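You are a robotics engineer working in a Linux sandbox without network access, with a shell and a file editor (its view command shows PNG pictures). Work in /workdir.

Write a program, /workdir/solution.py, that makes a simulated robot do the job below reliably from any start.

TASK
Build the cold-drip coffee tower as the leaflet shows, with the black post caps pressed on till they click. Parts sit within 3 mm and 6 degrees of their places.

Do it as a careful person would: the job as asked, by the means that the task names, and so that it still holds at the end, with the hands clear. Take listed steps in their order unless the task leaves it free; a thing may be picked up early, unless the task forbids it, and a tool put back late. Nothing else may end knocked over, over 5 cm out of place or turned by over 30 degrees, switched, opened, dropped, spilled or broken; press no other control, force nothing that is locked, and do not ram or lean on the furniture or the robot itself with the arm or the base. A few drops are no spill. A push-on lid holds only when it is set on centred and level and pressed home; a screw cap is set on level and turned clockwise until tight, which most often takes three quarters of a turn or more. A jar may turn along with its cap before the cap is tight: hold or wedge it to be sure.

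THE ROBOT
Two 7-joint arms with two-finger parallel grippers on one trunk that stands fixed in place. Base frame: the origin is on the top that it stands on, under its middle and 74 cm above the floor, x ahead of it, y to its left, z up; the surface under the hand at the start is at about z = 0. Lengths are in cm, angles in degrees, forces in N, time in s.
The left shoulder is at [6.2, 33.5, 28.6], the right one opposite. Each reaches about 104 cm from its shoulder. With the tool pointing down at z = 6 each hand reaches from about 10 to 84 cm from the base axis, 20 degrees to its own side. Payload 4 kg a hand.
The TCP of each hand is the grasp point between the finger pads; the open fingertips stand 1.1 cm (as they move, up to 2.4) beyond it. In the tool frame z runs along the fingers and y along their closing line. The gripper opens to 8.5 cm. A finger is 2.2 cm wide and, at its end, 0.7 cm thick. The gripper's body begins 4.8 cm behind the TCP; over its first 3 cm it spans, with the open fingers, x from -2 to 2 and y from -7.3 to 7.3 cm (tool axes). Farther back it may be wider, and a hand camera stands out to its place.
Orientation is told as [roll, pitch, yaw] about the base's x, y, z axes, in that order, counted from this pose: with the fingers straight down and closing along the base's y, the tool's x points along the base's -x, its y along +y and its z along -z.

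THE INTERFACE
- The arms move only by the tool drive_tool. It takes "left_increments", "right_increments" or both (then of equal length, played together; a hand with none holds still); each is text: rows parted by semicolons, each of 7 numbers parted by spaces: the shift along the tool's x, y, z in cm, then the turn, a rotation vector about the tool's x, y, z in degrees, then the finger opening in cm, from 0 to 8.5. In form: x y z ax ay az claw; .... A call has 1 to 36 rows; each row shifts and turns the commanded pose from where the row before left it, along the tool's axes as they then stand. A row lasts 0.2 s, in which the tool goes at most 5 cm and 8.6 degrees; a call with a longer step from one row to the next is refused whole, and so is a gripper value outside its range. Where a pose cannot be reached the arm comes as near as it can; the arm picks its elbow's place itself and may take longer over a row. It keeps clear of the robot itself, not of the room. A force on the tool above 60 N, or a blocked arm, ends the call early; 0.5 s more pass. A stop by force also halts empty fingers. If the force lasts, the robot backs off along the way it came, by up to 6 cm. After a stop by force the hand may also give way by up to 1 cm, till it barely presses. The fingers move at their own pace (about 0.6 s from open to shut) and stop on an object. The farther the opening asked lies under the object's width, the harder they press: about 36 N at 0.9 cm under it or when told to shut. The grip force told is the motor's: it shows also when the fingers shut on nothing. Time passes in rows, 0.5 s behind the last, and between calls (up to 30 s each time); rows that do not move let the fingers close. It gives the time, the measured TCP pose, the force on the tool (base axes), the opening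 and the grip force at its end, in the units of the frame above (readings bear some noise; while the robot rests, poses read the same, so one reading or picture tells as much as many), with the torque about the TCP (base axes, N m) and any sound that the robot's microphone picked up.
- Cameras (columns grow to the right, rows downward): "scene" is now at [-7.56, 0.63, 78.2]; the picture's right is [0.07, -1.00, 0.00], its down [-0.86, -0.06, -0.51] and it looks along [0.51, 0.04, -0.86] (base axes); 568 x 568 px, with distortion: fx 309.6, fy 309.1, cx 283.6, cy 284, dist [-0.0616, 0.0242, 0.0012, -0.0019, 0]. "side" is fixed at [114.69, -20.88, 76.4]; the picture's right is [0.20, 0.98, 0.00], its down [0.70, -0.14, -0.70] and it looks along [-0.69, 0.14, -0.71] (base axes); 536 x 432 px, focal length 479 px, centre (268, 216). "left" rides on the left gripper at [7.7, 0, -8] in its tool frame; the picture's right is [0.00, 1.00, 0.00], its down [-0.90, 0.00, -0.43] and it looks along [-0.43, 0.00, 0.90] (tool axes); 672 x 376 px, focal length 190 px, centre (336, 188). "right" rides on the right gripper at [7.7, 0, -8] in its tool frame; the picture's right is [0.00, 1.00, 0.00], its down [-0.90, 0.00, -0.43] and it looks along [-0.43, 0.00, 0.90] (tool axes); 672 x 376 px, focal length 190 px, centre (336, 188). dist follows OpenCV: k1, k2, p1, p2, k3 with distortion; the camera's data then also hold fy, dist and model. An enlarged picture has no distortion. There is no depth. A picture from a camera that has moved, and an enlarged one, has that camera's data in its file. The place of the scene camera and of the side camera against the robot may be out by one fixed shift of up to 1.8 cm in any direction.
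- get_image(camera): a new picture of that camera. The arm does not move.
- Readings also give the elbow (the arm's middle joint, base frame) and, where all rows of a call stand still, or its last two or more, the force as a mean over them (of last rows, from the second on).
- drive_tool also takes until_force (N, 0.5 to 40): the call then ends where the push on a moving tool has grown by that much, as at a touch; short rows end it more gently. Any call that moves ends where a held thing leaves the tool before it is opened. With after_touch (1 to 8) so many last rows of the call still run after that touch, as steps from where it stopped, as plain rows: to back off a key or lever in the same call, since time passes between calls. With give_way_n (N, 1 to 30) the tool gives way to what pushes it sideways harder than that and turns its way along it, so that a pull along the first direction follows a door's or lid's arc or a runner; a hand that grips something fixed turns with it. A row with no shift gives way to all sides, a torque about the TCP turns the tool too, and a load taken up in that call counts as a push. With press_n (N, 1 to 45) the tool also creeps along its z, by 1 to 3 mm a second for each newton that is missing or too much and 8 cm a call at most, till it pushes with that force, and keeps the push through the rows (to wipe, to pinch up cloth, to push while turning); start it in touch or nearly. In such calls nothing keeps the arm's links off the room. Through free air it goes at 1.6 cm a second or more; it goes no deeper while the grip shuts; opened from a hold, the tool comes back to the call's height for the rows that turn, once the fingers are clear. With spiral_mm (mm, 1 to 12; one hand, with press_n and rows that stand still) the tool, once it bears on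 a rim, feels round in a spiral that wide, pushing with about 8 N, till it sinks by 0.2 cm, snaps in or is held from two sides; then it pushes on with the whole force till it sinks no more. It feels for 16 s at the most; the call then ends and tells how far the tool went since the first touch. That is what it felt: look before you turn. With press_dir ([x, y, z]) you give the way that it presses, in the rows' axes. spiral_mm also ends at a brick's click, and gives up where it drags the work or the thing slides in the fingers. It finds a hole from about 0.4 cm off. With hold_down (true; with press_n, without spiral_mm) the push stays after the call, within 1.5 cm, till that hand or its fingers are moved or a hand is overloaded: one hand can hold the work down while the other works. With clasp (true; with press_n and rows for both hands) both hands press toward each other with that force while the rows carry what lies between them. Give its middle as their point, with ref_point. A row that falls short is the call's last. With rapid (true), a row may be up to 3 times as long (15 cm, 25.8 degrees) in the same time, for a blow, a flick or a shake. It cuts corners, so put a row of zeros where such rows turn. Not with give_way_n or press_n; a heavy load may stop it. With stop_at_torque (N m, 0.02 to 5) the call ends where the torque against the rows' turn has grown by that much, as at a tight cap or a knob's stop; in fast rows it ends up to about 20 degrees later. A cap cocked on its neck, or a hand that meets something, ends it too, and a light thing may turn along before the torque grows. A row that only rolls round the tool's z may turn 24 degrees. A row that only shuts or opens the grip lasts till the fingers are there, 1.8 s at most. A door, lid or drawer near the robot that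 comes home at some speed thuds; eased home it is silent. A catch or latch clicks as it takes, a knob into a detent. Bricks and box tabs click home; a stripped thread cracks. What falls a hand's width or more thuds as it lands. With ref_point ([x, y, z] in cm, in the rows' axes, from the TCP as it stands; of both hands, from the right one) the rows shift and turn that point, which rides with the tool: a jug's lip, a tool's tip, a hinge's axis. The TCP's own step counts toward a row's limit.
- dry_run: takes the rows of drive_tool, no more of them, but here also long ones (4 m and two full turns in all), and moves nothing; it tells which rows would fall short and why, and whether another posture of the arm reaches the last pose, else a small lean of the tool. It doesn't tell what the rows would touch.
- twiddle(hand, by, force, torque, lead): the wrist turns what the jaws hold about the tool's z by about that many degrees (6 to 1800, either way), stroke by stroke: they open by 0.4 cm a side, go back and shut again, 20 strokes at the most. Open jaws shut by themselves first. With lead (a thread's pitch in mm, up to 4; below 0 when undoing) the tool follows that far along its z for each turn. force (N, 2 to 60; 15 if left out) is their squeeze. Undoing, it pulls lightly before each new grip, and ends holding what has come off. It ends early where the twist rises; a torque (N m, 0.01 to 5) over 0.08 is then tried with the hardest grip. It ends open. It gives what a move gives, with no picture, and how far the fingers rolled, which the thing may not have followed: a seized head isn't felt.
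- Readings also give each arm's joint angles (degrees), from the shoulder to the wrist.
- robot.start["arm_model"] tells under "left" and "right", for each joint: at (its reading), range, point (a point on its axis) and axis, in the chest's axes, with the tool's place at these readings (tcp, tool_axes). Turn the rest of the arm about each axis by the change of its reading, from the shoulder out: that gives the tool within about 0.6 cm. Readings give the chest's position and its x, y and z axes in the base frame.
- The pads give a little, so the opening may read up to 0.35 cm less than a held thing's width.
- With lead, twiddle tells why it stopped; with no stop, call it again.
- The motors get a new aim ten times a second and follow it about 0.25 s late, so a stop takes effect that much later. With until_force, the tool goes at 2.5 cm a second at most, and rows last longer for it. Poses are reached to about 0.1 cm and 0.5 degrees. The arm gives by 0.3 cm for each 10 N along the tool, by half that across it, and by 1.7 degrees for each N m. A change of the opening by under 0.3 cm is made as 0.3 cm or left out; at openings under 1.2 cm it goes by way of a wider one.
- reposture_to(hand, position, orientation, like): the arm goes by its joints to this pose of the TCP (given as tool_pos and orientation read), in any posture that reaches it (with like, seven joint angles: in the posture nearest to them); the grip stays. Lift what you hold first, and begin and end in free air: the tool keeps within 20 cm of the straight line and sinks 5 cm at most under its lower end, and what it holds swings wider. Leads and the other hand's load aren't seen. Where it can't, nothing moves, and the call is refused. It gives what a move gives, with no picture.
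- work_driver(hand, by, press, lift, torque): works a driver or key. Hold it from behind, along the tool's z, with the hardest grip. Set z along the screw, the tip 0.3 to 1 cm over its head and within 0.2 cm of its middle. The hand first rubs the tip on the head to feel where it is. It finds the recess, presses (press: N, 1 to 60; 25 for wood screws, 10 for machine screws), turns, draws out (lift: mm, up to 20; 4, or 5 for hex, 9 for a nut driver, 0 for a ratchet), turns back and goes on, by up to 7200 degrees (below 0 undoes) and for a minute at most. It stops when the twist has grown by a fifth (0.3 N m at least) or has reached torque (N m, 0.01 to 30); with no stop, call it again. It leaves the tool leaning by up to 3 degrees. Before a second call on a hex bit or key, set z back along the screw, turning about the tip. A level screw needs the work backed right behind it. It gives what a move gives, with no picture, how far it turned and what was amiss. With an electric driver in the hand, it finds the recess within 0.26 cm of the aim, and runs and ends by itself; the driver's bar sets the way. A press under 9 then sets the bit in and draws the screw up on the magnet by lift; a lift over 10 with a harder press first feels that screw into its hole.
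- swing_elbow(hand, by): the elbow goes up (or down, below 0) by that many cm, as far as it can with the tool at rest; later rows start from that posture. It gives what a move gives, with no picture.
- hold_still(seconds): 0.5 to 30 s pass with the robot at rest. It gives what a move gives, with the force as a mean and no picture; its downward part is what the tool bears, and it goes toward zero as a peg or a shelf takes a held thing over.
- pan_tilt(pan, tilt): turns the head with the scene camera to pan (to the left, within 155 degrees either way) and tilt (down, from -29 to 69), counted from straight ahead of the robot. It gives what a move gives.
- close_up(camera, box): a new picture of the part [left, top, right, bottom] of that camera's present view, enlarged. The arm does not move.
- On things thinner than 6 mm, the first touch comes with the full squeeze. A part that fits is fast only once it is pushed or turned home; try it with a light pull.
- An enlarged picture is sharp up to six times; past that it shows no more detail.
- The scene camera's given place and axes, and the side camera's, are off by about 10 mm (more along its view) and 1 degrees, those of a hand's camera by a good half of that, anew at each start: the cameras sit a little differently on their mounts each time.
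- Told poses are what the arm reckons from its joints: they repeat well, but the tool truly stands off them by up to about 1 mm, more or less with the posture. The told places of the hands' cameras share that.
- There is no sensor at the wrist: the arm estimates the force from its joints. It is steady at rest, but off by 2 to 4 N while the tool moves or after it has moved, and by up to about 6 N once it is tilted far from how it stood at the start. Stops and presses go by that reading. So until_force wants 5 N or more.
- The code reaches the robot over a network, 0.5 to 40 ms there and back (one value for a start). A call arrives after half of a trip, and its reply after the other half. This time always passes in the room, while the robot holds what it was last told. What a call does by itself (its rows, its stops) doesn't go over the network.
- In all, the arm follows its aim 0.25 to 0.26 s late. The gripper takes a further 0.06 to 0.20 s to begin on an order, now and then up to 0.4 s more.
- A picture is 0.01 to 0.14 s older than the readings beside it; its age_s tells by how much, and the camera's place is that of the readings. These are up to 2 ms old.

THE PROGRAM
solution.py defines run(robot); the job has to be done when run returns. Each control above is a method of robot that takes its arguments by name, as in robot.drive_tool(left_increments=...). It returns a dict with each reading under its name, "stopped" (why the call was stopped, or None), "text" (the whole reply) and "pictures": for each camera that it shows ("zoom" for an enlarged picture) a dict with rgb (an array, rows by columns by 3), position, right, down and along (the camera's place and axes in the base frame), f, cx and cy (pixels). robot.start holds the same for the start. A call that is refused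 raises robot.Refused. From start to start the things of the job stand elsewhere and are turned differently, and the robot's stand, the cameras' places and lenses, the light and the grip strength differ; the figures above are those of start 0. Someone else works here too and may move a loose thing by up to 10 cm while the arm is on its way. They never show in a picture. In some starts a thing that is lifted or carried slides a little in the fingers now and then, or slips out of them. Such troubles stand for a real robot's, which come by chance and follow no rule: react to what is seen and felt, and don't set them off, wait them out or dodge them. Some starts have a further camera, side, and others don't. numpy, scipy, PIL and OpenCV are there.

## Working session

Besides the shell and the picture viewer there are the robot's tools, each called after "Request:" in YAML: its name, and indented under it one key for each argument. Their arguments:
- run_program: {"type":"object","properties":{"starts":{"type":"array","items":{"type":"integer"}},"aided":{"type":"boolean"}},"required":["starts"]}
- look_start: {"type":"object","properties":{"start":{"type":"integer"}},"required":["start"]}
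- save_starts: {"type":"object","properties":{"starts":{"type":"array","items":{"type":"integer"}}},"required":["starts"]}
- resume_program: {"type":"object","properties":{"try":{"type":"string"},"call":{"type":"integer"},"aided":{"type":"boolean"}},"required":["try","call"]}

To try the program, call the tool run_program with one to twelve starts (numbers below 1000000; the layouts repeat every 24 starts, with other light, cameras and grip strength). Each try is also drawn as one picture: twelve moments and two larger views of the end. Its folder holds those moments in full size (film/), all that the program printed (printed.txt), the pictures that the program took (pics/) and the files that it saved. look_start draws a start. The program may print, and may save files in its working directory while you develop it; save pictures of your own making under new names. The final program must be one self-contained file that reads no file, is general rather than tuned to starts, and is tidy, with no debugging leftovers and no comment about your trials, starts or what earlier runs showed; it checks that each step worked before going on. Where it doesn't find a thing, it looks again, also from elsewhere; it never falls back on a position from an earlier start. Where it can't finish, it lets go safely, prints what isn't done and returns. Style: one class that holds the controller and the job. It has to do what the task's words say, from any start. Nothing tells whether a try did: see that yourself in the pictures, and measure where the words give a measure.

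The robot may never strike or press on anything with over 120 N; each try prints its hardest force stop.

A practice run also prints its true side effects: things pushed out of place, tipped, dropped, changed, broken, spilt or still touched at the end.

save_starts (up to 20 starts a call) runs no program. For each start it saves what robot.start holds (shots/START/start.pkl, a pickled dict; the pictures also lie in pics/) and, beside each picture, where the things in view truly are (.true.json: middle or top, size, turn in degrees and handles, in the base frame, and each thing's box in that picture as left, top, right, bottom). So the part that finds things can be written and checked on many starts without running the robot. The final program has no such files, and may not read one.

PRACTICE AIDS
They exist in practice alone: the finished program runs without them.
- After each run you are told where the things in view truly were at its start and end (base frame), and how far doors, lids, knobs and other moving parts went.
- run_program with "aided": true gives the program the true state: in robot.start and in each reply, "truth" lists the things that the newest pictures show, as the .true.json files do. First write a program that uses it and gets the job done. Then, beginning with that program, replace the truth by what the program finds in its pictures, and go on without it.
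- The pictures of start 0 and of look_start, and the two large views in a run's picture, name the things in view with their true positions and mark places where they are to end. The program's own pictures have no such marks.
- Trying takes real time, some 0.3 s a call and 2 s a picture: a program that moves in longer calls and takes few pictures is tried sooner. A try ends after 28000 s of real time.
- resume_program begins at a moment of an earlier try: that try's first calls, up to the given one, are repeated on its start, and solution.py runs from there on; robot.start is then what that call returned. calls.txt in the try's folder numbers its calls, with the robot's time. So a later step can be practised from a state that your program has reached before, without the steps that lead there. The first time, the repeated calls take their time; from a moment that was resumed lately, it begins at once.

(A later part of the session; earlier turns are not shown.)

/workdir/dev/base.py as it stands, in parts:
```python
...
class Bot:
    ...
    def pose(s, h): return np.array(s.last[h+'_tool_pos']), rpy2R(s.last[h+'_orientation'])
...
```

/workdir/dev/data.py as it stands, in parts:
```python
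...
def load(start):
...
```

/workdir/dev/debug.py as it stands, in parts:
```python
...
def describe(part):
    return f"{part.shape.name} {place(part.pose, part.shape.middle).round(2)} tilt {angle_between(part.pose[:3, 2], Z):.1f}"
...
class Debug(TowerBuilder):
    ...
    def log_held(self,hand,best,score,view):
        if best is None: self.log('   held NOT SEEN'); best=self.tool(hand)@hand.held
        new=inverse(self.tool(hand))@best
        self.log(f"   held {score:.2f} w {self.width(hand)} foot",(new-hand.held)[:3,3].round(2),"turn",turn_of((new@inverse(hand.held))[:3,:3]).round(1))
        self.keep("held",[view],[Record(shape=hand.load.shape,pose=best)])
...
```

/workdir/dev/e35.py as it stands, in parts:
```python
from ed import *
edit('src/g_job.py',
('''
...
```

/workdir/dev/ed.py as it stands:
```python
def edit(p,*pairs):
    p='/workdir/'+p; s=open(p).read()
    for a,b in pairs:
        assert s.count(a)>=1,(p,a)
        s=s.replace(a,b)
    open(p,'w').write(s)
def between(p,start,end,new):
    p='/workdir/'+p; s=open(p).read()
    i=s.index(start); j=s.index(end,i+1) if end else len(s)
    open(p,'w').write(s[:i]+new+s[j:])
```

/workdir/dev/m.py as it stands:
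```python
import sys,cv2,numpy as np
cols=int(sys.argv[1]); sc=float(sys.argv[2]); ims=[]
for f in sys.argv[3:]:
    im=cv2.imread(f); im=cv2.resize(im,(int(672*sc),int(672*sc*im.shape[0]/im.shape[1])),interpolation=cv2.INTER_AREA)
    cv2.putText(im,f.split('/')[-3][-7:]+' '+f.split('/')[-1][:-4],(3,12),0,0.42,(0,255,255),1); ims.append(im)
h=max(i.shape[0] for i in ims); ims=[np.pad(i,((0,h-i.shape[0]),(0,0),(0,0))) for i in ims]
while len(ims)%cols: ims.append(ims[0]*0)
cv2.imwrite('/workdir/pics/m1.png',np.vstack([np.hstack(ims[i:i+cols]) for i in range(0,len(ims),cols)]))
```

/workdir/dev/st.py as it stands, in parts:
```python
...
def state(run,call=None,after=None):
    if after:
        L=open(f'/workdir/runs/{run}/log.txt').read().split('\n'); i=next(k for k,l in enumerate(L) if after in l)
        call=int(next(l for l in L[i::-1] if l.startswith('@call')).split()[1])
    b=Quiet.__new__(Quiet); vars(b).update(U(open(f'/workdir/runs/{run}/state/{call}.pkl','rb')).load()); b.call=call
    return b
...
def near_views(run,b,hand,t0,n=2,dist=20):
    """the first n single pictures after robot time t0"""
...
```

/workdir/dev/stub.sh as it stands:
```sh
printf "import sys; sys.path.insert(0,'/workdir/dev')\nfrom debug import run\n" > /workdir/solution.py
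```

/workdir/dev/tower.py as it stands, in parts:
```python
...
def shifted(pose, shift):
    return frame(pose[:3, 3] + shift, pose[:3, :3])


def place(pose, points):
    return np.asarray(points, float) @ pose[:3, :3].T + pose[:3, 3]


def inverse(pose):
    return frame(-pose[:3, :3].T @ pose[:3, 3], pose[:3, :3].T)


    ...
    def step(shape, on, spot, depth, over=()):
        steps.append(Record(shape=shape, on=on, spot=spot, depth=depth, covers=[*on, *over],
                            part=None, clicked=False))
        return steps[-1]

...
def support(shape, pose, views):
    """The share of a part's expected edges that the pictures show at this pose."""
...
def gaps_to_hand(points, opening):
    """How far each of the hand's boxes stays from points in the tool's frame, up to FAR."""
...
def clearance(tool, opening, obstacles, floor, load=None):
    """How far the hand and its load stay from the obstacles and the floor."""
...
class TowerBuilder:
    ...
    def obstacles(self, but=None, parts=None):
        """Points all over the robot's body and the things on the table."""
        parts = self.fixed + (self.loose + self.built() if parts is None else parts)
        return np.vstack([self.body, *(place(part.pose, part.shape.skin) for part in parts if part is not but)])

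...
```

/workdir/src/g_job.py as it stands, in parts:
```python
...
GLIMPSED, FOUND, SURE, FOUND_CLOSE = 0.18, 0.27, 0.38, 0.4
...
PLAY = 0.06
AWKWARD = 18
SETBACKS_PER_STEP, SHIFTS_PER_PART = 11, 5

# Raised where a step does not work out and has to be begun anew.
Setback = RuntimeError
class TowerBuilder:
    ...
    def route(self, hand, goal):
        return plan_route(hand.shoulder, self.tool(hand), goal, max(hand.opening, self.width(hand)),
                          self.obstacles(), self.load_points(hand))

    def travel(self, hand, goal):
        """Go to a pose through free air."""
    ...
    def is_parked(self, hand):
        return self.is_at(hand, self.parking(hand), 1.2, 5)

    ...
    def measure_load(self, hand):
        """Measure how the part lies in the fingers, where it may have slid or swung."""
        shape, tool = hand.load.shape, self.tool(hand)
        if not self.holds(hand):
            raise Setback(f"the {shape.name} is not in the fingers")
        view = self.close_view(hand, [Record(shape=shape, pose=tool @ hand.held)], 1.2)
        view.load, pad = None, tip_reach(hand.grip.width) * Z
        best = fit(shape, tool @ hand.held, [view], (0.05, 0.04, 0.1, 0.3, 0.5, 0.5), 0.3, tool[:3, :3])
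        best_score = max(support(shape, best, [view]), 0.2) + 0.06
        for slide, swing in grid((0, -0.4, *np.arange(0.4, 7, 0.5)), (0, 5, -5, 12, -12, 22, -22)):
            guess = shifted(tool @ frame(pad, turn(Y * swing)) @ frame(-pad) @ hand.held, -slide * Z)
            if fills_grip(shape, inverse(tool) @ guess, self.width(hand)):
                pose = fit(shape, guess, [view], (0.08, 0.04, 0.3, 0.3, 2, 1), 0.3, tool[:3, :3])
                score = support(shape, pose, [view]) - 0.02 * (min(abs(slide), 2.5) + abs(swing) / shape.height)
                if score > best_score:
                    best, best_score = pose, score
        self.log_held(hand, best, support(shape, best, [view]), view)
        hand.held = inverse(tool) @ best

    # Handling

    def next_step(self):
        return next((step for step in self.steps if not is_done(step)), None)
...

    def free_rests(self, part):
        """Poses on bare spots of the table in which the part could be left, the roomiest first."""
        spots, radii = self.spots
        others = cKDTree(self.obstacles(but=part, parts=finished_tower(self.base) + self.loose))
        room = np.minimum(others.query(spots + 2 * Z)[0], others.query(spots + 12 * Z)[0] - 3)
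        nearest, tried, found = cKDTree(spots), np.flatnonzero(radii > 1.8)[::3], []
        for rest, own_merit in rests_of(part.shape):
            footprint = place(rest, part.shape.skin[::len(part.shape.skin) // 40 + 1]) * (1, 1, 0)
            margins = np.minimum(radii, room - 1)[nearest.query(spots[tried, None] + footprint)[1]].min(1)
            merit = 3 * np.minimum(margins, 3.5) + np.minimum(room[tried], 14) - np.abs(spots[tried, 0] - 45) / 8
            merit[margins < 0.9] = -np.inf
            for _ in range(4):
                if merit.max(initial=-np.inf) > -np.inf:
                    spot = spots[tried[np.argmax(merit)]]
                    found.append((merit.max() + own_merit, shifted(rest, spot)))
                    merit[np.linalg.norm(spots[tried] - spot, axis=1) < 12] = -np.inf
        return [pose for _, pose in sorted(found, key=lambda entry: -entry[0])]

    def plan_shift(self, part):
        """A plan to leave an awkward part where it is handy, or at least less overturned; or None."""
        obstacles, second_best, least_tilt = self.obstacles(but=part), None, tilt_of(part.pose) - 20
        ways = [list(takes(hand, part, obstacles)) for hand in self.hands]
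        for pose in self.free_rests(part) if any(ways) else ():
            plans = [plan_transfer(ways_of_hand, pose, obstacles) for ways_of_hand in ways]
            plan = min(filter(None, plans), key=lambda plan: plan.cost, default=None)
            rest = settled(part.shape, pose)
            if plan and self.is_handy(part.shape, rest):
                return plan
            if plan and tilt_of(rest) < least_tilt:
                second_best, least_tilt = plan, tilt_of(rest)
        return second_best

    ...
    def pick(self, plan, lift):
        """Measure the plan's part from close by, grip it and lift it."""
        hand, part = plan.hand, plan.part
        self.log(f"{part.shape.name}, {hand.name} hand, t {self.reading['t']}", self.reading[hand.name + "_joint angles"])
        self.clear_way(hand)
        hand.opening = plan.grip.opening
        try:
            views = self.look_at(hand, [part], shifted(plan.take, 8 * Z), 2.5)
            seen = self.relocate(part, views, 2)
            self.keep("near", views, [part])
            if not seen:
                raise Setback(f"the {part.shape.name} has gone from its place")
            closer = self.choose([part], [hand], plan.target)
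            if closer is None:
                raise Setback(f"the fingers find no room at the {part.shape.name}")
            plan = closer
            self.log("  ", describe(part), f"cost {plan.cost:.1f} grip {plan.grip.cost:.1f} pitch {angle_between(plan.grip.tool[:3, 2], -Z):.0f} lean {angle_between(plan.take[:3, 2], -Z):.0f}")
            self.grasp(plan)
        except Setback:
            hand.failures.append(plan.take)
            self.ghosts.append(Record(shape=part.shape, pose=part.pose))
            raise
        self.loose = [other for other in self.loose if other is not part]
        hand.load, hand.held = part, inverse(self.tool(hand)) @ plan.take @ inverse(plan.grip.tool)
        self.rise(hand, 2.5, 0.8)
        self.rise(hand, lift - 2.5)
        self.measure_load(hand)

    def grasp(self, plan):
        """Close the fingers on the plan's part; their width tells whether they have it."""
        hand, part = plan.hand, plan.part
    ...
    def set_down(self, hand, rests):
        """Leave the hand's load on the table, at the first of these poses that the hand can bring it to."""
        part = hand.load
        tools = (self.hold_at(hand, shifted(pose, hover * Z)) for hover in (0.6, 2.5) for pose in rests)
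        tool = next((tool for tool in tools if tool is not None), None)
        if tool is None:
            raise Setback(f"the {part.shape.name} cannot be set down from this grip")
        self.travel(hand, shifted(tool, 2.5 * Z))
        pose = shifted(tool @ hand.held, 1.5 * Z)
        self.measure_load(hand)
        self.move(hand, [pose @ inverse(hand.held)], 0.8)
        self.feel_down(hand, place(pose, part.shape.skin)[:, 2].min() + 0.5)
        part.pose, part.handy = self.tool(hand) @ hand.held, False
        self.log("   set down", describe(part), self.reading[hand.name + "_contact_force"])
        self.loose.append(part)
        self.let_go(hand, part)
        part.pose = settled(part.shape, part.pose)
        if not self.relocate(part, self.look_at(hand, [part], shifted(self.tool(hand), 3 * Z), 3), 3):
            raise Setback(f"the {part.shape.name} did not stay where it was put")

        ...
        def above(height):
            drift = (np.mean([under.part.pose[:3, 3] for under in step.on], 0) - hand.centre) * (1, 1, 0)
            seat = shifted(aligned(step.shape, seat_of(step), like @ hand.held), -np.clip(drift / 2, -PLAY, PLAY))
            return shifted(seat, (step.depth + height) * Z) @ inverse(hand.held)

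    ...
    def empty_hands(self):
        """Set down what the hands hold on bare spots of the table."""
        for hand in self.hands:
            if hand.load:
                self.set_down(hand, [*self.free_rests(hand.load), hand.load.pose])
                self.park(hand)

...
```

```bash
cd /workdir && cp -r src dev/src_v5 && cd dev && python3 - <<'EOF'
from ed import *
edit('src/g_job.py',
('''        """Measure how the part lies in the fingers, where it may have slid or swung."""''',
 '''        """Measure how the part lies in the fingers, where it may have slid or swung; True if it is seen there."""'''),
('''        self.log_held(hand, best, support(shape, best, [view]), view)
        hand.held = inverse(tool) @ best
''','''        self.log_held(hand, best, support(shape, best, [view]), view)
        seen = support(shape, best, [view]) > FOUND
        if seen:
            hand.held = inverse(tool) @ best
        return seen
'''),
('''        self.measure_load(hand)
        self.travel(hand, above(2.5))
        self.measure_load(hand)
''','''        seen = self.measure_load(hand)
        self.travel(hand, above(2.5))
        if not (self.measure_load(hand) or seen):
            raise Setback(f"the {step.shape.name} is not to be seen between the pads")
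'''),
('''    def free_rests(self, part):
        """Poses on bare spots of the table in which the part could be left, the roomiest first."""
''','''    def free_rests(self, part, hands):
        """Poses on bare spots of the table in which one of the hands could leave the part, the roomiest first."""
'''),
('''        nearest, tried, found = cKDTree(spots), np.flatnonzero(radii > 1.8)[::3], []
''','''        stretch = np.min([np.linalg.norm((spots - hand.shoulder)[:, :2], axis=1) for hand in hands], 0)
        nearest, tried, found = cKDTree(spots), np.flatnonzero((radii > 1.8) & (stretch < EASY_REACH))[::3], []
'''),
('self.free_rests(part) if any(ways)','self.free_rests(part, self.hands) if any(ways)'),
('self.free_rests(hand.load), hand.load.pose','self.free_rests(hand.load, [hand]), hand.load.pose'),
('AWKWARD = 18\n','AWKWARD = 18\nEASY_REACH = 66\n'),
('''        tool = next((tool for tool in tools if tool is not None), None)
''','''        tool = next((tool for tool in tools if tool is not None
                     and (not self.is_parked(hand) or self.route(hand, shifted(tool, 2.5 * Z)))), None)
'''),
)
EOF
cd /workdir && sh dev/stub.sh; echo /workdir/runs/028_start104/state/497.pkl > dev/resume.txt; cat dev/build.py | head -20; sed -n '/water funnel, /,$p' runs/028_start106/log.txt | head -5; grep -n -B12 -A6 "gone from its place" runs/028_start106/log.txt | cut -c1-180
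```

```text
import glob
src=''.join(open(f).read() for f in sorted(glob.glob('/workdir/src/?_*.py')))
open('/workdir/dev/tower.py','w').write(src)
water funnel, left hand, t 868.9 [56.7, 30.9, 12.6, 62.4, -6.7, 87.3, -105.4]
   relocate 0.77 tint 0.98 [-0.04 -0.   -0.05]
   water funnel [39.03 27.23  4.77] tilt 51.5 cost 2.6 grip 1.2 pitch 15 lean 37
      settle [ 0.15 -0.1  -0.03] [-0.1  0.1 -0.2]
      settle [-0.07  0.04  0.13] [-0.   0.3 -0.2]
265-   bearer maple shelf [43.   -2.13 23.23] tilt 0.2 0.62 moved [-0.11  0.16  0.01]
266-   held 0.53 w 1.75 foot [-0.    0.09  0.01] turn [-0. -0. -0.]
267-   held 0.67 w 1.75 foot [-0.01  0.05 -0.02] turn [-0. -0. -0.]
268-   touch at [-0.02 -0.02  0.16] [-0.3, 1.9, 4.2] lean 0
269-   SOUND heard: snap ['heard']
270-   pressing [48.42 -6.16 26.44] [-1.0, 2.2, 15.5]
271-   relocate 0.79 tint 0.88 [-0.   -0.04  0.05]
272-   check post cap [-0.02 -0.07  0.08] tilt 0.7
273-   TRUE maple shelf | left [ 1.4 -1.1] 23.2 0 own [ 5.25 -4.09]
274-@call 519 troubled False real 1190
275-brass dripper, left hand, t 665.0 [26.0, 26.8, -17.7, 69.0, 8.0, 85.3, 32.8]
276-   relocate 0.11 tint 0.09 [-1.68 -0.1   0.02]
277:SETBACK the brass dripper has gone from its place 670.7
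278-@call 523 troubled True real 1196
279-base [43.   -2.23 -0.11] 0.24 old 0.23
280-stock 3 of 3 spots [100, 16, 1]
281-   S  water funnel [39.07 27.22  4.8 ] tilt 51.7 score 0.62 merit 0.56 rival 0.23
282-   S  brass dripper [38.97 14.92  2.01] tilt 179.8 score 0.59 merit 0.53 rival 0.25
283-@call 584 troubled False real 1279
```

Request:
resume_program:
  try: "028_start104"
  call: 497
  aided: true

```text
start 104: the program ran to its end; ended at 1024 s after 322 calls; force stops 0; side effects: none; picture: runs/030_start104/film.png
truly, at the start (base frame, cm): coffee tower base middle [44.3, 6.2, 1.3], turned 93.0 degrees; walnut post middle [44.4, -36.2, 7.8], turned 89.0 degrees; brass post middle [38.0, -33.4, 6.6], turned 89.0 degrees; walnut post middle [44.5, -30.7, 7.8], turned 89.0 degrees; brass post middle [38.1, -27.9, 6.6], turned 89.0 degrees; walnut post middle [44.6, -25.2, 7.8], turned 89.0 degrees; brass post middle [38.2, -22.4, 6.6], turned 89.0 degrees; walnut shelf middle [56.9, -31.4, 2.5], turned 89.0 degrees; maple shelf middle [54.4, -20.9, 2.5], turned 149.0 degrees; coffee carafe middle [36.6, 22.2, 5.2], turned -47.0 degrees; brewing cup middle [47.3, 35.0, 5.0], turned 87.0 degrees; steel filter middle [57.7, 21.9, 4.8], turned -139.0 degrees; brass dripper middle [54.9, 30.1, 3.2], turned -53.0 degrees; water funnel middle [56.2, 46.0, 5.6], turned 158.0 degrees; funnel lid middle [66.7, 41.1, 2.4], turned 31.0 degrees; post cap middle [45.2, -19.2, 2.3], turned -1.0 degrees
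truly, at the end (base frame, cm): coffee tower base middle [44.3, 6.2, 1.3], turned 93.0 degrees; walnut post middle [37.7, 5.9, 7.5], turned -160.0 degrees; brass post middle [48.0, 0.7, 18.7], turned 128.0 degrees; walnut post middle [47.3, 12.1, 7.5], turned 123.0 degrees; brass post middle [37.7, 5.8, 18.7], turned 73.0 degrees; walnut post middle [47.9, 0.7, 7.5], turned 54.0 degrees; brass post middle [47.4, 12.1, 18.7], turned 88.0 degrees; walnut shelf middle [42.7, 6.1, 12.2], turned 93.0 degrees; maple shelf middle [45.3, 4.9, 23.2], turned -147.0 degrees; coffee carafe middle [44.4, 6.3, 6.2], turned -61.0 degrees; brewing cup middle [44.4, 6.2, 14.9], turned 59.0 degrees; steel filter middle [44.4, 6.3, 16.7], turned -165.0 degrees; brass dripper middle [44.4, 6.3, 23.3], turned -85.0 degrees; water funnel middle [44.4, 6.3, 28.4], turned 120.0 degrees; funnel lid middle [44.4, 6.2, 33.6], turned -13.0 degrees; post cap middle [37.7, 5.8, 24.8], turned -2.0 degrees
Setback at the post cap: the post cap is not to be seen between the pads
Setback at the post cap: the post cap is not to be seen between the pads
The tower is built.
built 17 real 578 s
```

View /workdir/runs/028_start106/film.png

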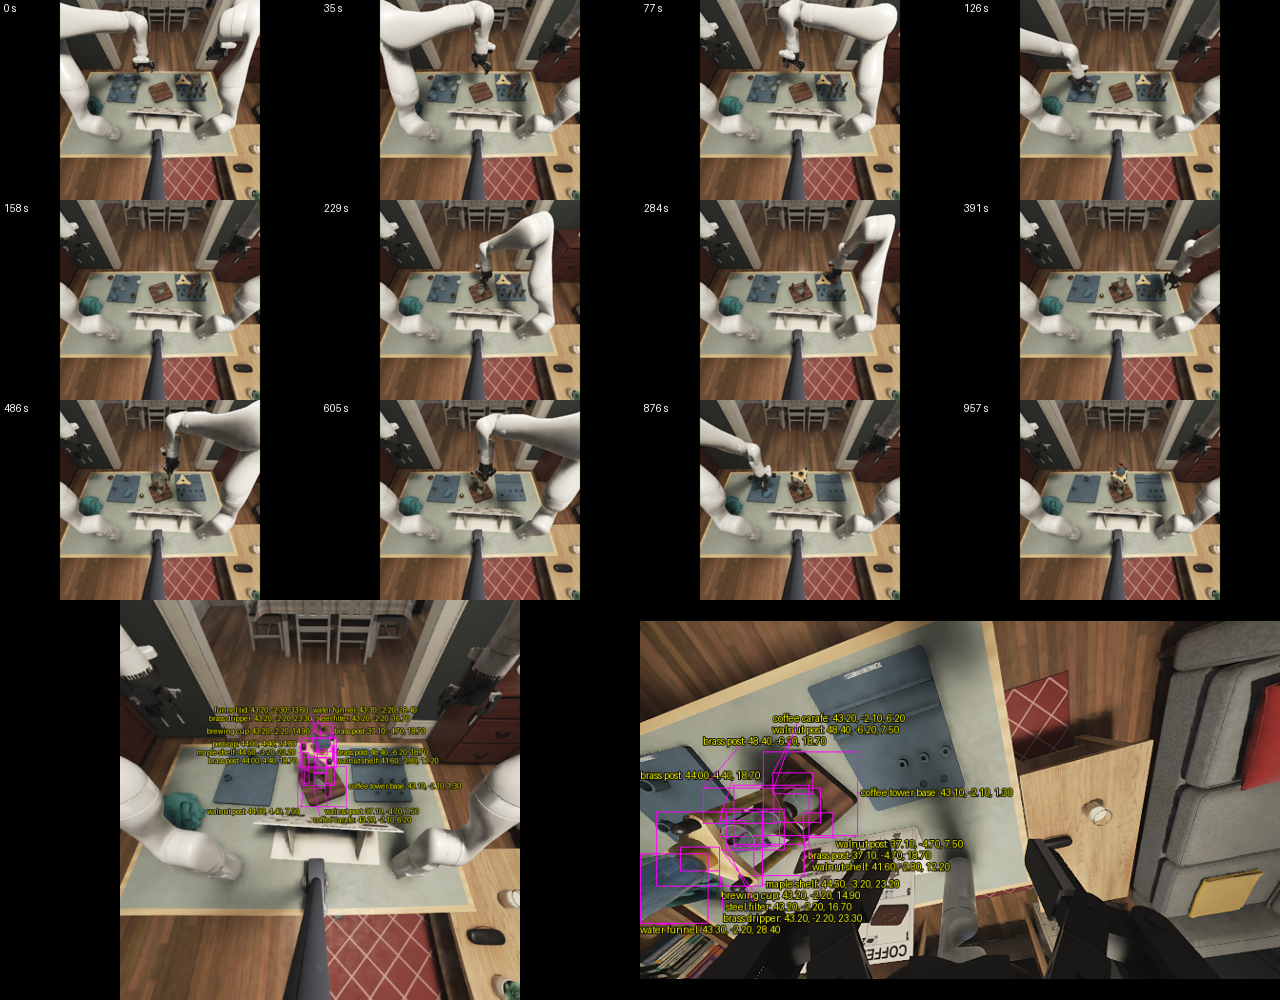

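```bash
cd /workdir && grep -n "DROP\|   S \|shift to\|SETBACK\|met at\|set down\|drag\|relocate\|held" runs/030_start104/log.txt | head -24 | cut -c1-160; echo; sed -n '/^brewing cup, /,/^brass post, /p' runs/028_start106/log.txt | grep -v settle | cut -c1-170; grep -n SOUND runs/028_start106/log.txt | cut -c1-100; ls runs/028_start106/dbg | grep -n "cup\|filter" | tr '\n' ' '
```

```text
3:   relocate 0.76 tint 0.99 [-0.03  0.04  0.  ]
10:   held 0.63 w 1.72 foot [-0.01 -0.04  0.  ] turn [ 0. -0. -0.]
12:   held 0.06 w 1.76 foot [ 0.01 -0.01  0.04] turn [ 0.  0. -0.]
13:   held 0.09 w 1.76 foot [-0.    0.01 -0.02] turn [-0.  0.  0.]
14:SETBACK the post cap is not to be seen between the pads 667.2
19:   held 0.03 w 1.68 foot [0.01 0.   0.02] turn [-0.  0. -0.]
20:   held 0.06 w 1.68 foot [ 0.   -0.01 -0.02] turn [ 0.  0. -0.]
21:SETBACK the post cap is not to be seen between the pads 707.5
23:   held 0.04 w 1.64 foot [-0.    0.   -0.01] turn [-0.  0. -0.]
24:   set down post cap [60.05 -5.5   0.65] tilt 0.3 [0.1, 0.5, 3.5]
25:   relocate 0.49 tint 0.96 [-2.14  0.03  0.04]
28:   S  post cap [57.88 -5.43  0.99] tilt 91.3 score 0.71 merit 0.64 rival 0.26
29:   S  funnel lid [66.72 41.31  2.49] tilt 26.3 score 0.53 merit 0.47 rival 0.20
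31:shift to post cap [39.  37.   2.1] tilt 90.0
33:   relocate 0.76 tint 0.98 [ 0.13  0.19 -0.1 ]
41:   held 0.66 w 1.72 foot [-0.01 -0.    0.04] turn [0. 0. 0.]
42:   held 0.63 w 1.72 foot [-0.02 -0.    0.  ] turn [0. 0. 0.]
43:   set down post cap [39.06 37.02  2.06] tilt 90.1 [1.4, -0.4, 3.0]
44:   relocate 0.71 tint 0.86 [-0.18 -0.05  0.06]
46:   relocate 0.71 tint 0.87 [-0.1  -0.15 -0.11]
51:   held 0.72 w 1.72 foot [-0.05 -0.07 -0.09] turn [ 0.   0.  -0.1]
53:   held 0.73 w 1.72 foot [-0.02  0.07  0.01] turn [-0.   0.   0.1]
54:   held 0.64 w 1.72 foot [0.02 0.03 0.05] turn [-0.  0.  0.]
58:   relocate 0.82 tint 0.97 [ 0.01 -0.03  0.02]

brewing cup, left hand, t 308.3 [-11.0, 11.1, 6.4, 80.4, -1.0, 88.6, 1.2]
   relocate 0.72 tint 1.00 [-0.06 -0.05 -0.09]
   brewing cup [45.79 32.7   4.98] tilt 0.0 cost 0.0 grip 0.0 pitch 0 lean 0
   confirm 0.63 [-0.    0.01  0.04]
   confirm 0.61 [-0.01  0.    0.08]
   grip 5.48 26.1 [-1.1, 1.0, 2.6] [0.03 0.01 0.04]
   held 0.56 w 5.48 foot [-0.    0.02 -0.07] turn [ 0.  -0.1  0. ]
   bearer walnut shelf [42.97 -2.18 12.29] tilt 0.2 0.67 moved [-0.19  0.1   0.  ]
   held 0.55 w 5.48 foot [0.04 0.1  0.02] turn [-0.   0.1 -0. ]
   held 0.52 w 5.48 foot [-0.03  0.01 -0.02] turn [ 0.1 -0.1  0. ]
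   touch at [ 0.01 -0.04  0.01] [-0.6, 0.8, 0.8] lean 0
   relocate 0.69 tint 0.99 [ 0.05  0.01 -0.1 ]
   check brewing cup [ 0.06 -0.03 -0.09] tilt 0.1
   TRUE brewing cup | left [ 0.1 -0.1] 14.9 0 own [ 0.06 -0.08]
@call 263 troubled False real 700
steel filter, left hand, t 346.9 [29.0, 18.0, -18.5, 96.6, 6.2, 66.4, -4.2]
   relocate 0.80 tint 0.99 [-0.02  0.   -0.06]
   steel filter [54.68 18.69  4.82] tilt 0.1 cost 0.6 grip 0.0 pitch 0 lean 0
   confirm 0.75 [-0.03  0.01 -0.  ]
   confirm 0.68 [-0.05  0.02  0.01]
   grip 1.29 25.7 [-0.2, 0.7, 2.7] [-0.01  0.01  0.06]
   held 0.67 w 1.29 foot [-0.04  0.02  0.  ] turn [ 0.4  0.1 -0. ]
   bearer brewing cup [43.04 -2.24 14.94] tilt 0.2 0.66 moved [ 0.02 -0.03  0.03]
   held 0.68 w 1.29 foot [0.01 0.07 0.05] turn [0.1 0.4 0. ]
   held 0.68 w 1.29 foot [ 0.01 -0.    0.02] turn [ 0.1  0.  -0. ]
   touch at [-0.14  0.07  0.03] [-0.4, 0.8, 1.1] lean 1
   relocate 0.72 tint 0.97 [ 0.08 -0.04 -0.15]
   check steel filter [-0.07  0.02 -0.12] tilt 0.2
   TRUE steel filter | left [ 0.1 -0.1] 16.7 0 own [ 0.01 -0.07]
@call 294 troubled False real 751
brass post, right hand, t 384.7 [3.4, 11.6, 25.5, 81.3, -5.0, 88.5, 5.7]
228:   SOUND heard: snap ['heard']
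251:   SOUND heard: snap ['heard']
269:   SOUND heard: snap ['heard']
56:056_near_brewingcup.jpg 57:057_near_brewingcup.jpg 58:058_confirm_brewingcup.jpg 59:059_confirm_brewingcup.jpg 60:060_held_brewingcup.jpg 63:063_held_brewingcup.jpg 64:064_held_brewingcup.jpg 65:065_check_brewingcup.jpg 66:066_check_brewingcup.jpg 67:067_near_steelfilter.jpg 68:068_near_steelfilter.jpg 69:069_confirm_steelfilter.jpg 70:070_confirm_steelfilter.jpg 71:071_held_steelfilter.jpg 72:072_seat_brewingcup.jpg 73:073_seat_brewingcup.jpg 74:074_held_steelfilter.jpg 75:075_held_steelfilter.jpg 76:076_check_steelfilter.jpg 77:077_check_steelfilter.jpg 
```

```bash
cd /workdir && ls runs/028_start106/film runs/028_start106/*.pkl && python3 - <<'EOF'
import pickle,glob,cv2,numpy as np
for f in sorted(glob.glob('runs/028_start106/truth*.pkl')):
    print(f,[(t['name'],t['centre'],t['tilt']) for t in pickle.load(open(f,'rb')) if any(w in t['name'] for w in('funnel','dripper','cup','carafe','filter'))])
fs=sorted(glob.glob('runs/028_start106/film/*.png'))[2:8]
ims=[cv2.imread(f) for f in fs]; h,w=ims[0].shape[:2]
cr=[cv2.resize(i[int(h*.33):int(h*.58),int(w*.18):int(w*.62)],None,fx=1.8,fy=1.8) for i in ims]
cv2.imwrite('pics/m1.png',np.vstack([np.hstack(cr[:3]),np.hstack(cr[3:])]))
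EOF
sed -n '/^carafe, /,/^walnut post, /p' runs/028_start106/log.txt | grep -v settle | cut -c1-170
```

```text
runs/028_start106/truth584.pkl
runs/028_start106/truth670.pkl
runs/028_start106/truth83.pkl

runs/028_start106/film:
00_0s.png
01_35s.png
02_77s.png
03_126s.png
04_158s.png
05_229s.png
06_284s.png
07_391s.png
08_486s.png
09_605s.png
10_876s.png
11_957s.png
runs/028_start106/truth584.pkl [('coffee carafe', [43.2, -2.1, 6.2], 0), ('brewing cup', [43.2, -2.2, 14.9], 0), ('steel filter', [43.2, -2.2, 16.7], 0), ('brass dripper', [39.1, 14.9, 2.0], 180), ('water funnel', [39.3, 27.2, 4.7], 52), ('funnel lid', [60.9, 48.4, 1.6], 0)]
runs/028_start106/truth670.pkl [('coffee carafe', [43.2, -2.1, 6.2], 0), ('brewing cup', [43.2, -2.2, 14.9], 0), ('steel filter', [43.2, -2.2, 16.7], 0), ('brass dripper', [59.1, 23.2, 2.6], 57), ('water funnel', [39.2, 27.2, 4.7], 52), ('funnel lid', [60.9, 48.4, 1.6], 0)]
runs/028_start106/truth83.pkl [('coffee carafe', [46.6, 23.1, 5.2], 0), ('brewing cup', [46.0, 32.7, 5.0], 0), ('steel filter', [54.9, 18.7, 4.8], 0), ('brass dripper', [37.5, 21.8, 3.2], 0), ('water funnel', [36.2, 37.4, 5.6], 0), ('funnel lid', [60.9, 48.4, 1.6], 0)]
carafe, left hand, t 88.7 [-11.9, 10.8, 5.4, 80.7, -0.8, 88.4, 1.1]
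   relocate 0.66 tint 0.99 [-0.03 -0.06 -0.03]
   carafe [46.37 23.04  5.25] tilt 0.0 cost 0.0 grip 0.0 pitch 0 lean 0
   confirm 0.68 [0.03 0.01 0.04]
   confirm 0.66 [0.02 0.02 0.04]
   grip 4.49 25.7 [-0.7, 1.4, 1.7] [ 0.   -0.09  0.  ]
   held 0.62 w 4.49 foot [-0.01 -0.03 -0.04] turn [-0.   0.1 -0. ]
   bearer base [42.94 -2.13  1.36] tilt 0.1 0.81 moved [-0.18  0.2   0.06]
   held 0.60 w 4.49 foot [ 0.    0.08 -0.01] turn [ 0. -0.  0.]
   held 0.62 w 4.49 foot [ 0.04 -0.05  0.  ] turn [ 0.   0.1 -0. ]
   touch at [ 0.06 -0.01  0.05] [-1.4, 1.4, 1.7] lean 1
   relocate 0.67 tint 0.97 [-0.05  0.01 -0.11]
   check carafe [ 0.01  0.   -0.06] tilt 0.1
   TRUE coffee carafe | left [0. 0.] 6.2 0 own [-0.02  0.01]
@call 113 troubled False real 428
walnut post, right hand, t 153.2 [1.3, 11.0, 22.7, 81.5, -4.4, 88.3, 4.9]
```

View /workdir/pics/m1.png

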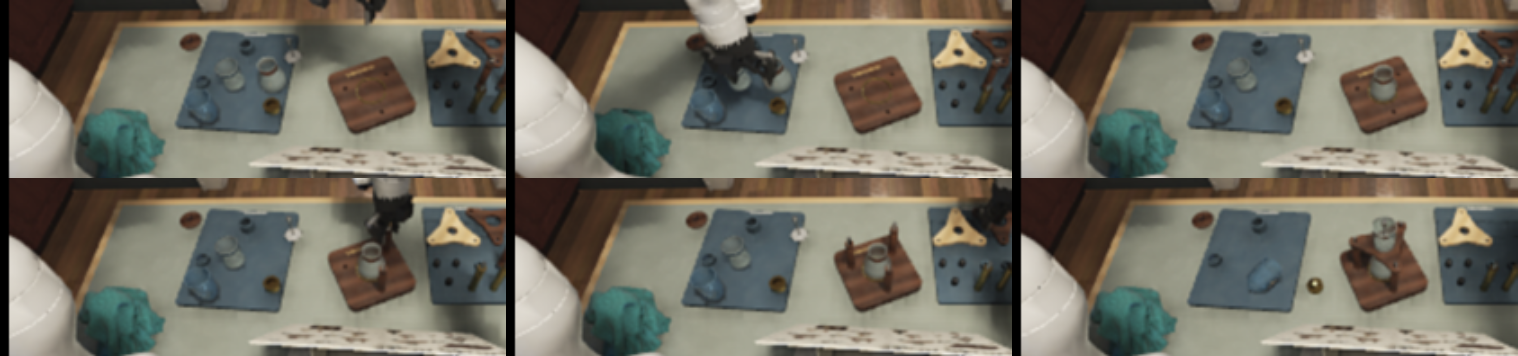

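```bash
cd /workdir && ls runs/028_start106/state | sort -n | tr '\n' ' '; cat > solution.py <<'EOF'
def run(robot):
    r = robot.start
    print(r.get("left_tool_pos"), r.get("left_orientation"))
    t = robot.get_image(camera="scene")["truth"]; t = t["things"] if isinstance(t, dict) else t
    print([(x["name"], x["centre"], x["tilt"]) for x in t if "funnel" in x["name"] or "dripper" in x["name"]])
EOF
sed -n '228,296p' runs/028_start106/calls.txt | awk '{printf "%s:%s:%s ", $1,$2,substr($4,1,5)}'; python3 dev/m.py 3 0.66 runs/028_start106/dbg/05[6-9]* runs/028_start106/dbg/06[0-9]* runs/028_start106/dbg/07[0-1]*
```

```text
0.pkl first.pk 83.pkl 113.pkl 143.pkl 173.pkl 203.pkl 234.pkl 263.pkl 294.pkl 326.pkl 358.pkl 391.pkl 421.pkl 453.pkl 488.pkl 519.pkl 523.pkl 584.pkl 607.pkl 670.pkl 701.pkl 732.pkl 228:303.1:drive 229:304.2:drive 230:305.7:drive 231:306.7:drive 232:306.7:close 233:308.3:drive 234:308.3:close 235:313.2:drive 236:315.6:drive 237:315.6:close 238:317.2:drive 239:317.2:close 240:319.3:drive 241:319.3:close 242:321.9:drive 243:321.9:close 244:323.2:drive 245:324.7:drive 246:325.7:drive 247:325.7:close 248:330.7:drive 249:330.7:close 250:333.1:drive 251:333.1:close 252:333.1:close 253:336.0:drive 254:336.0:close 255:337.8:drive 256:338.7:drive 257:341.4:drive 258:342.6:drive 259:344.1:drive 260:345.3:drive 261:345.3:close 262:346.9:drive 263:346.9:close 264:349.8:drive 265:349.8:close 266:351.3:drive 267:351.4:close 268:353.1:drive 269:354.0:drive 270:354.9:drive 271:355.9:drive 272:355.9:close 273:358.2:drive 274:358.2:close 275:359.6:drive 276:361.1:drive 277:362.2:drive 278:362.2:close 279:366.8:drive 280:366.8:close 281:368.4:drive 282:368.4:close 283:368.5:close 284:370.2:drive 285:370.2:close 286:371.8:drive 287:372.7:drive 288:379.4:drive 289:380.6:drive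 290:382.1:drive 291:383.1:drive 292:383.1:close 293:384.7:drive 294:384.7:close 295:388.3:drive 296:390.6:drive 
```

View /workdir/pics/m1.png

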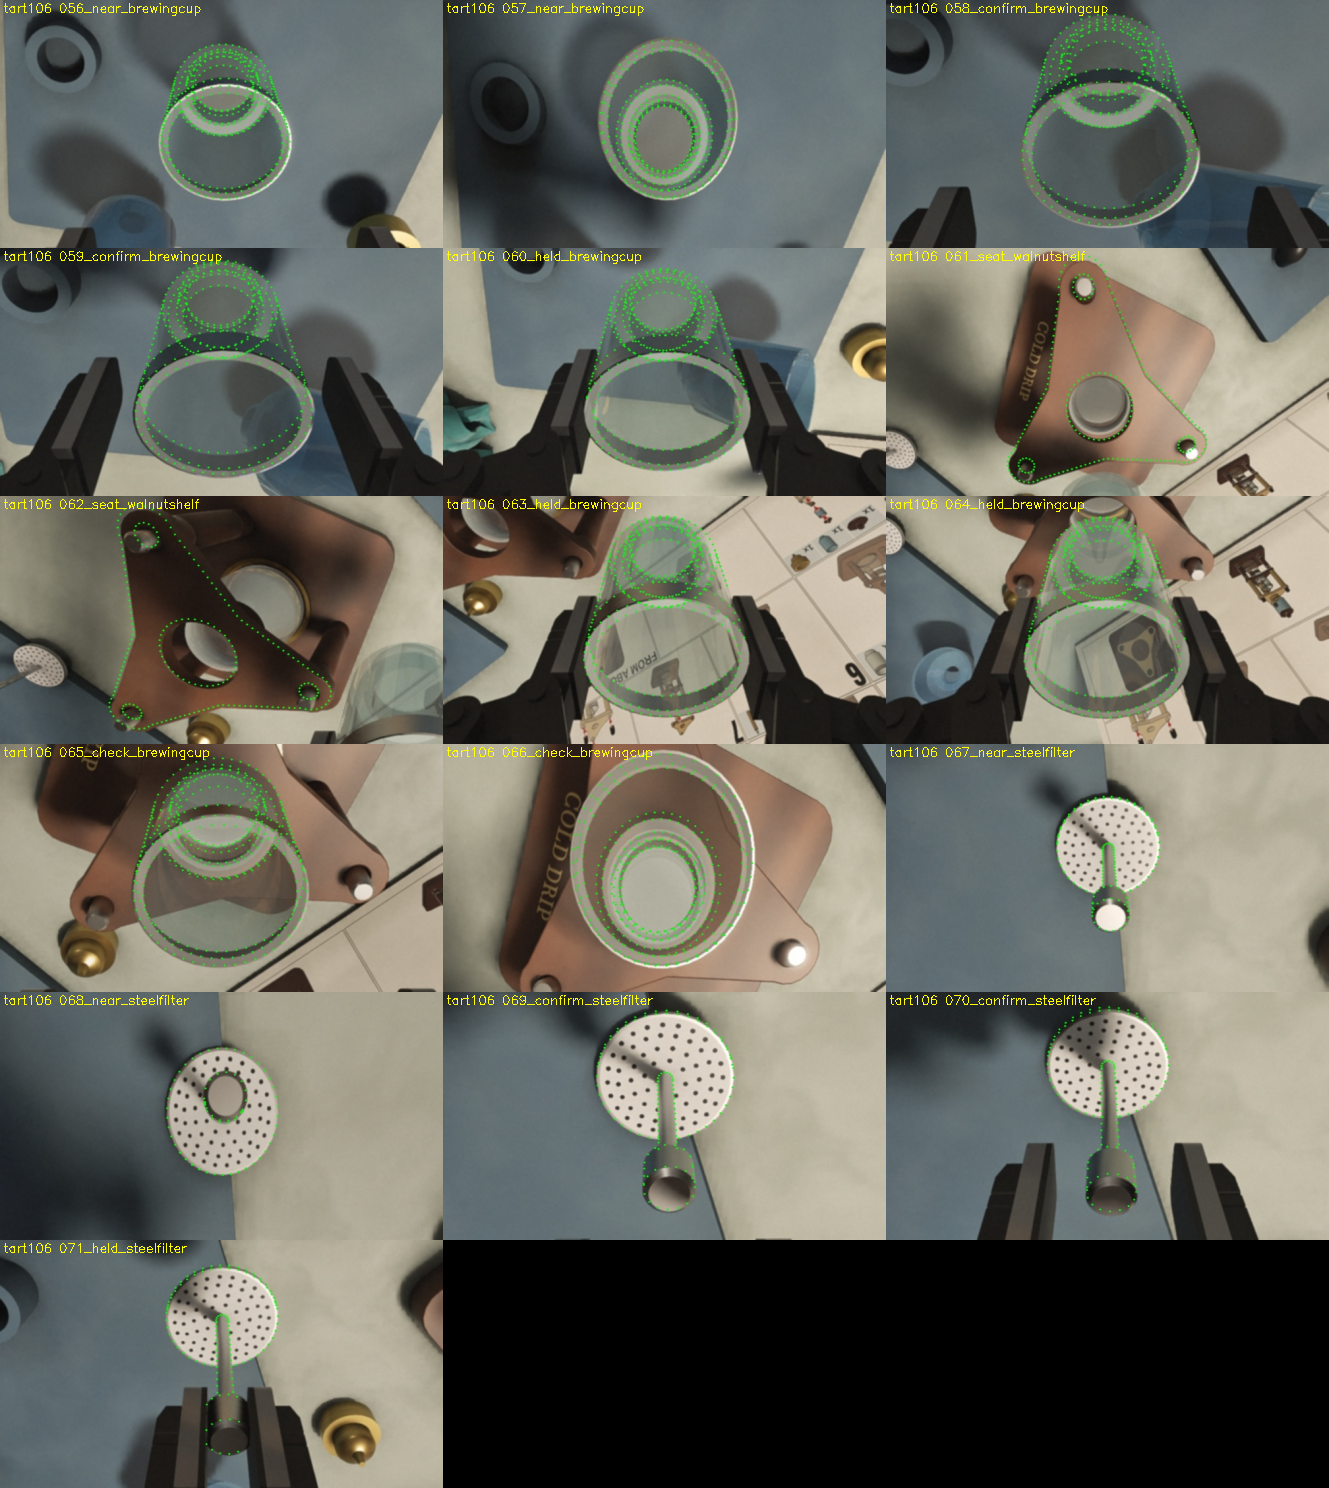

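Request:
resume_program:
  try: "028_start106"
  call: 238
  aided: true

```text
start 106: the program ran to its end; ended at 317 s after 1 calls; force stops 0; side effects: none; picture: runs/031_start106/film.png
truly, at the start (base frame, cm): coffee tower base middle [43.1, -2.1, 1.3], turned 113.0 degrees; walnut post middle [44.5, -41.0, 7.8], turned 90.0 degrees; brass post middle [38.0, -38.3, 6.6], turned 90.0 degrees; walnut post middle [44.5, -35.5, 7.8], turned 90.0 degrees; brass post middle [38.0, -32.8, 6.6], turned 90.0 degrees; walnut post middle [44.5, -30.0, 7.8], turned 90.0 degrees; brass post middle [38.0, -27.3, 6.6], turned 90.0 degrees; walnut shelf middle [56.8, -35.9, 2.5], turned 90.0 degrees; maple shelf middle [54.2, -25.5, 2.5], turned 150.0 degrees; coffee carafe middle [46.6, 23.1, 5.2], turned -173.0 degrees; brewing cup middle [46.0, 32.7, 5.0], turned 86.0 degrees; steel filter middle [54.9, 18.7, 4.8], turned -33.0 degrees; brass dripper middle [37.5, 21.8, 3.2], turned 121.0 degrees; water funnel middle [36.2, 37.4, 5.6], turned 135.0 degrees; funnel lid middle [60.9, 48.4, 1.6], turned 117.0 degrees; post cap middle [45.0, -24.0, 2.3], turned 0.0 degrees
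truly, at the end (base frame, cm): coffee tower base middle [43.1, -2.1, 1.3], turned 113.0 degrees; walnut post middle [37.1, -4.7, 7.5], turned -165.0 degrees; brass post middle [38.0, -38.3, 6.6], turned 90.0 degrees; walnut post middle [44.0, 4.4, 7.5], turned 141.0 degrees; brass post middle [38.0, -32.8, 6.6], turned 90.0 degrees; walnut post middle [48.4, -6.2, 7.5], turned 78.0 degrees; brass post middle [38.0, -27.3, 6.6], turned 90.0 degrees; walnut shelf middle [41.7, -2.8, 12.2], turned 113.0 degrees; maple shelf middle [54.2, -25.5, 2.5], turned 150.0 degrees; coffee carafe middle [43.1, -2.1, 6.2], turned 159.0 degrees; brewing cup middle [46.0, 32.7, 5.0], turned 86.0 degrees; steel filter middle [54.9, 18.7, 4.8], turned -33.0 degrees; brass dripper middle [37.5, 21.8, 3.2], turned 121.0 degrees; water funnel middle [36.2, 37.4, 5.6], turned 135.0 degrees; funnel lid middle [60.9, 48.4, 1.6], turned 117.0 degrees; post cap middle [45.0, -24.0, 2.3], turned 0.0 degrees
[35.92, 31.73, 16.27] [0.2, 0.3, -173.8]
[('brass dripper', [37.5, 21.8, 3.2], 0), ('water funnel', [36.2, 37.4, 5.6], 0), ('funnel lid', [60.9, 48.4, 1.6], 0)]
```

```bash
cd /workdir/dev && cat > g31.py <<'EOF'
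from st import *
b=state('028_start106',234); h=b.hands[0]
print([(describe(p),round(p.score,2)) for p in b.loose if p.pose[1,3]>0])
for v in near_views('028_start106',b,h,309,4):
    t=v.tool; f=[p for p in b.loose if p.shape is FUNNEL][0]
    print(t[:3,3].round(1),'x',t[:3,0].round(2),'z',t[:3,2].round(2),'clear',round(clearance(t,7.5,b.obstacles(),TRAY_TOP),2), gaps_to_hand(place(inverse(t)@f.pose,FUNNEL.skin),7.5).round(1))
EOF
python3 g31.py
```

```text
[('water funnel [36.06 37.39  5.64] tilt 0.0', np.float64(0.7)), ('funnel lid [60.76 48.29  1.79] tilt 0.2', np.float64(0.65)), ('brass dripper [37.39 21.75  3.18] tilt 0.4', np.float64(0.64)), ('steel filter [54.69 18.72  4.89] tilt 0.4', np.float64(0.62)), ('brewing cup [45.85 32.76  5.07] tilt 0.2', np.float64(0.54))]
[45.6 32.8 16.2] x [ 0.99  0.12 -0.  ] z [-0.01  0.   -1.  ] clear 4.0 [4. 4. 4. 4. 4. 4.]
[35.6 31.7 16.3] x [0.99 0.11 0.01] z [ 0.01 -0.   -1.  ] clear 4.0 [4. 4. 4. 4. 4. 4.]
[45.5 32.7 12.3] x [ 1.    0.05 -0.  ] z [-0.  0. -1.] clear 2.22 [4. 4. 4. 4. 4. 4.]
[45.5 32.7  8.1] x [ 1.    0.05 -0.  ] z [-0.  0. -1.] clear 1.0 [4. 4. 4. 4. 4. 4.]
```

```bash
cd /workdir && cat > solution.py <<'EOF'
import numpy as np
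def run(robot):
    def show(r):
        t = robot.get_image(camera="scene")["truth"]; t = t["things"] if isinstance(t, dict) else t
        t2 = robot.get_image(camera="left")["truth"]; t2 = t2["things"] if isinstance(t2, dict) else t2
        print(r.get("t"), r.get("left_tool_pos"), r.get("left_contact_force"), r.get("left_elbow"), {x["name"]: (x["centre"], x["tilt"]) for x in t + t2 if x["name"] in ("water funnel", "brass dripper")})
    show(robot.start)
    for k in range(5):
        show(robot.drive_tool(left_increments="1.92 0 0.8 0 0 0 7.5"))
EOF
python3 - <<'EOF'
import json,glob
print(open('/workdir/runs/028_start106/calls.txt').read().split('\n')[239])
EOF
```

```text
240 319.3 s drive_tool
```

Request:
resume_program:
  try: "028_start106"
  call: 238
  aided: true

```text
start 106: the program ran to its end; ended at 321 s after 17 calls; force stops 0; side effects: none; picture: runs/032_start106/film.png
truly, at the start (base frame, cm): coffee tower base middle [43.1, -2.1, 1.3], turned 113.0 degrees; walnut post middle [44.5, -41.0, 7.8], turned 90.0 degrees; brass post middle [38.0, -38.3, 6.6], turned 90.0 degrees; walnut post middle [44.5, -35.5, 7.8], turned 90.0 degrees; brass post middle [38.0, -32.8, 6.6], turned 90.0 degrees; walnut post middle [44.5, -30.0, 7.8], turned 90.0 degrees; brass post middle [38.0, -27.3, 6.6], turned 90.0 degrees; walnut shelf middle [56.8, -35.9, 2.5], turned 90.0 degrees; maple shelf middle [54.2, -25.5, 2.5], turned 150.0 degrees; coffee carafe middle [46.6, 23.1, 5.2], turned -173.0 degrees; brewing cup middle [46.0, 32.7, 5.0], turned 86.0 degrees; steel filter middle [54.9, 18.7, 4.8], turned -33.0 degrees; brass dripper middle [37.5, 21.8, 3.2], turned 121.0 degrees; water funnel middle [36.2, 37.4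, 5.6], turned 135.0 degrees; funnel lid middle [60.9, 48.4, 1.6], turned 117.0 degrees; post cap middle [45.0, -24.0, 2.3], turned 0.0 degrees
truly, at the end (base frame, cm): coffee tower base middle [43.1, -2.1, 1.3], turned 113.0 degrees; walnut post middle [37.1, -4.7, 7.5], turned -165.0 degrees; brass post middle [38.0, -38.3, 6.6], turned 90.0 degrees; walnut post middle [44.0, 4.4, 7.5], turned 141.0 degrees; brass post middle [38.0, -32.8, 6.6], turned 90.0 degrees; walnut post middle [48.4, -6.2, 7.5], turned 78.0 degrees; brass post middle [38.0, -27.3, 6.6], turned 90.0 degrees; walnut shelf middle [41.7, -2.8, 12.2], turned 113.0 degrees; maple shelf middle [54.2, -25.5, 2.5], turned 150.0 degrees; coffee carafe middle [43.1, -2.1, 6.2], turned 159.0 degrees; brewing cup middle [46.0, 32.7, 5.0], turned 86.0 degrees; steel filter middle [54.9, 18.7, 4.8], turned -33.0 degrees; brass dripper middle [39.1, 14.9, 2.0], turned -93.0 degrees; water funnel middle [39.3, 27.2, 4.7], turned 116.0 degrees; funnel lid middle [60.9, 48.4, 1.6], turned 117.0 degrees; post cap middle [45.0, -24.0, 2.3], turned 0.0 degrees
317.2 [35.92, 31.73, 16.27] [0.2, 0.7, 1.0] [14.0, 33.41, 69.9] {'brass dripper': ([37.5, 21.8, 3.2], 0), 'water funnel': ([36.2, 37.4, 5.6], 0)}
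318.0 [37.88, 31.98, 15.48] [-1.2, 0.5, 1.1] [16.31, 33.39, 69.4] {'brass dripper': ([37.5, 21.8, 3.2], 0), 'water funnel': ([36.9, 34.0, 5.6], 7)}
318.7 [39.81, 32.22, 14.7] [-1.6, 1.2, 0.8] [18.4, 33.42, 68.8] {'brass dripper': ([39.1, 14.9, 2.0], 180), 'water funnel': ([39.3, 27.2, 4.7], 52)}
319.5 [41.74, 32.35, 13.89] [-2.1, 0.7, 1.7] [20.5, 33.4, 68.12] {'brass dripper': ([39.1, 14.9, 2.0], 180), 'water funnel': ([39.3, 27.2, 4.7], 52)}
320.3 [43.59, 32.56, 13.03] [-0.9, 0.9, 1.4] [22.43, 33.5, 67.29] {'brass dripper': ([39.1, 14.9, 2.0], 180), 'water funnel': ([39.3, 27.2, 4.7], 52)}
321.1 [45.48, 32.84, 12.27] [-1.4, 0.3, 1.5] [24.2, 33.59, 66.5] {'brass dripper': ([39.1, 14.9, 2.0], 180), 'water funnel': ([39.3, 27.2, 4.7], 52)}
```

```bash
cd /workdir && sh dev/stub.sh && ls dev/drops.json dev/watch.txt 2>&1; cat solution.py
```

```text
ls: cannot access 'dev/drops.json': No such file or directory
ls: cannot access 'dev/watch.txt': No such file or directory
import sys; sys.path.insert(0,'/workdir/dev')
from debug import run
```

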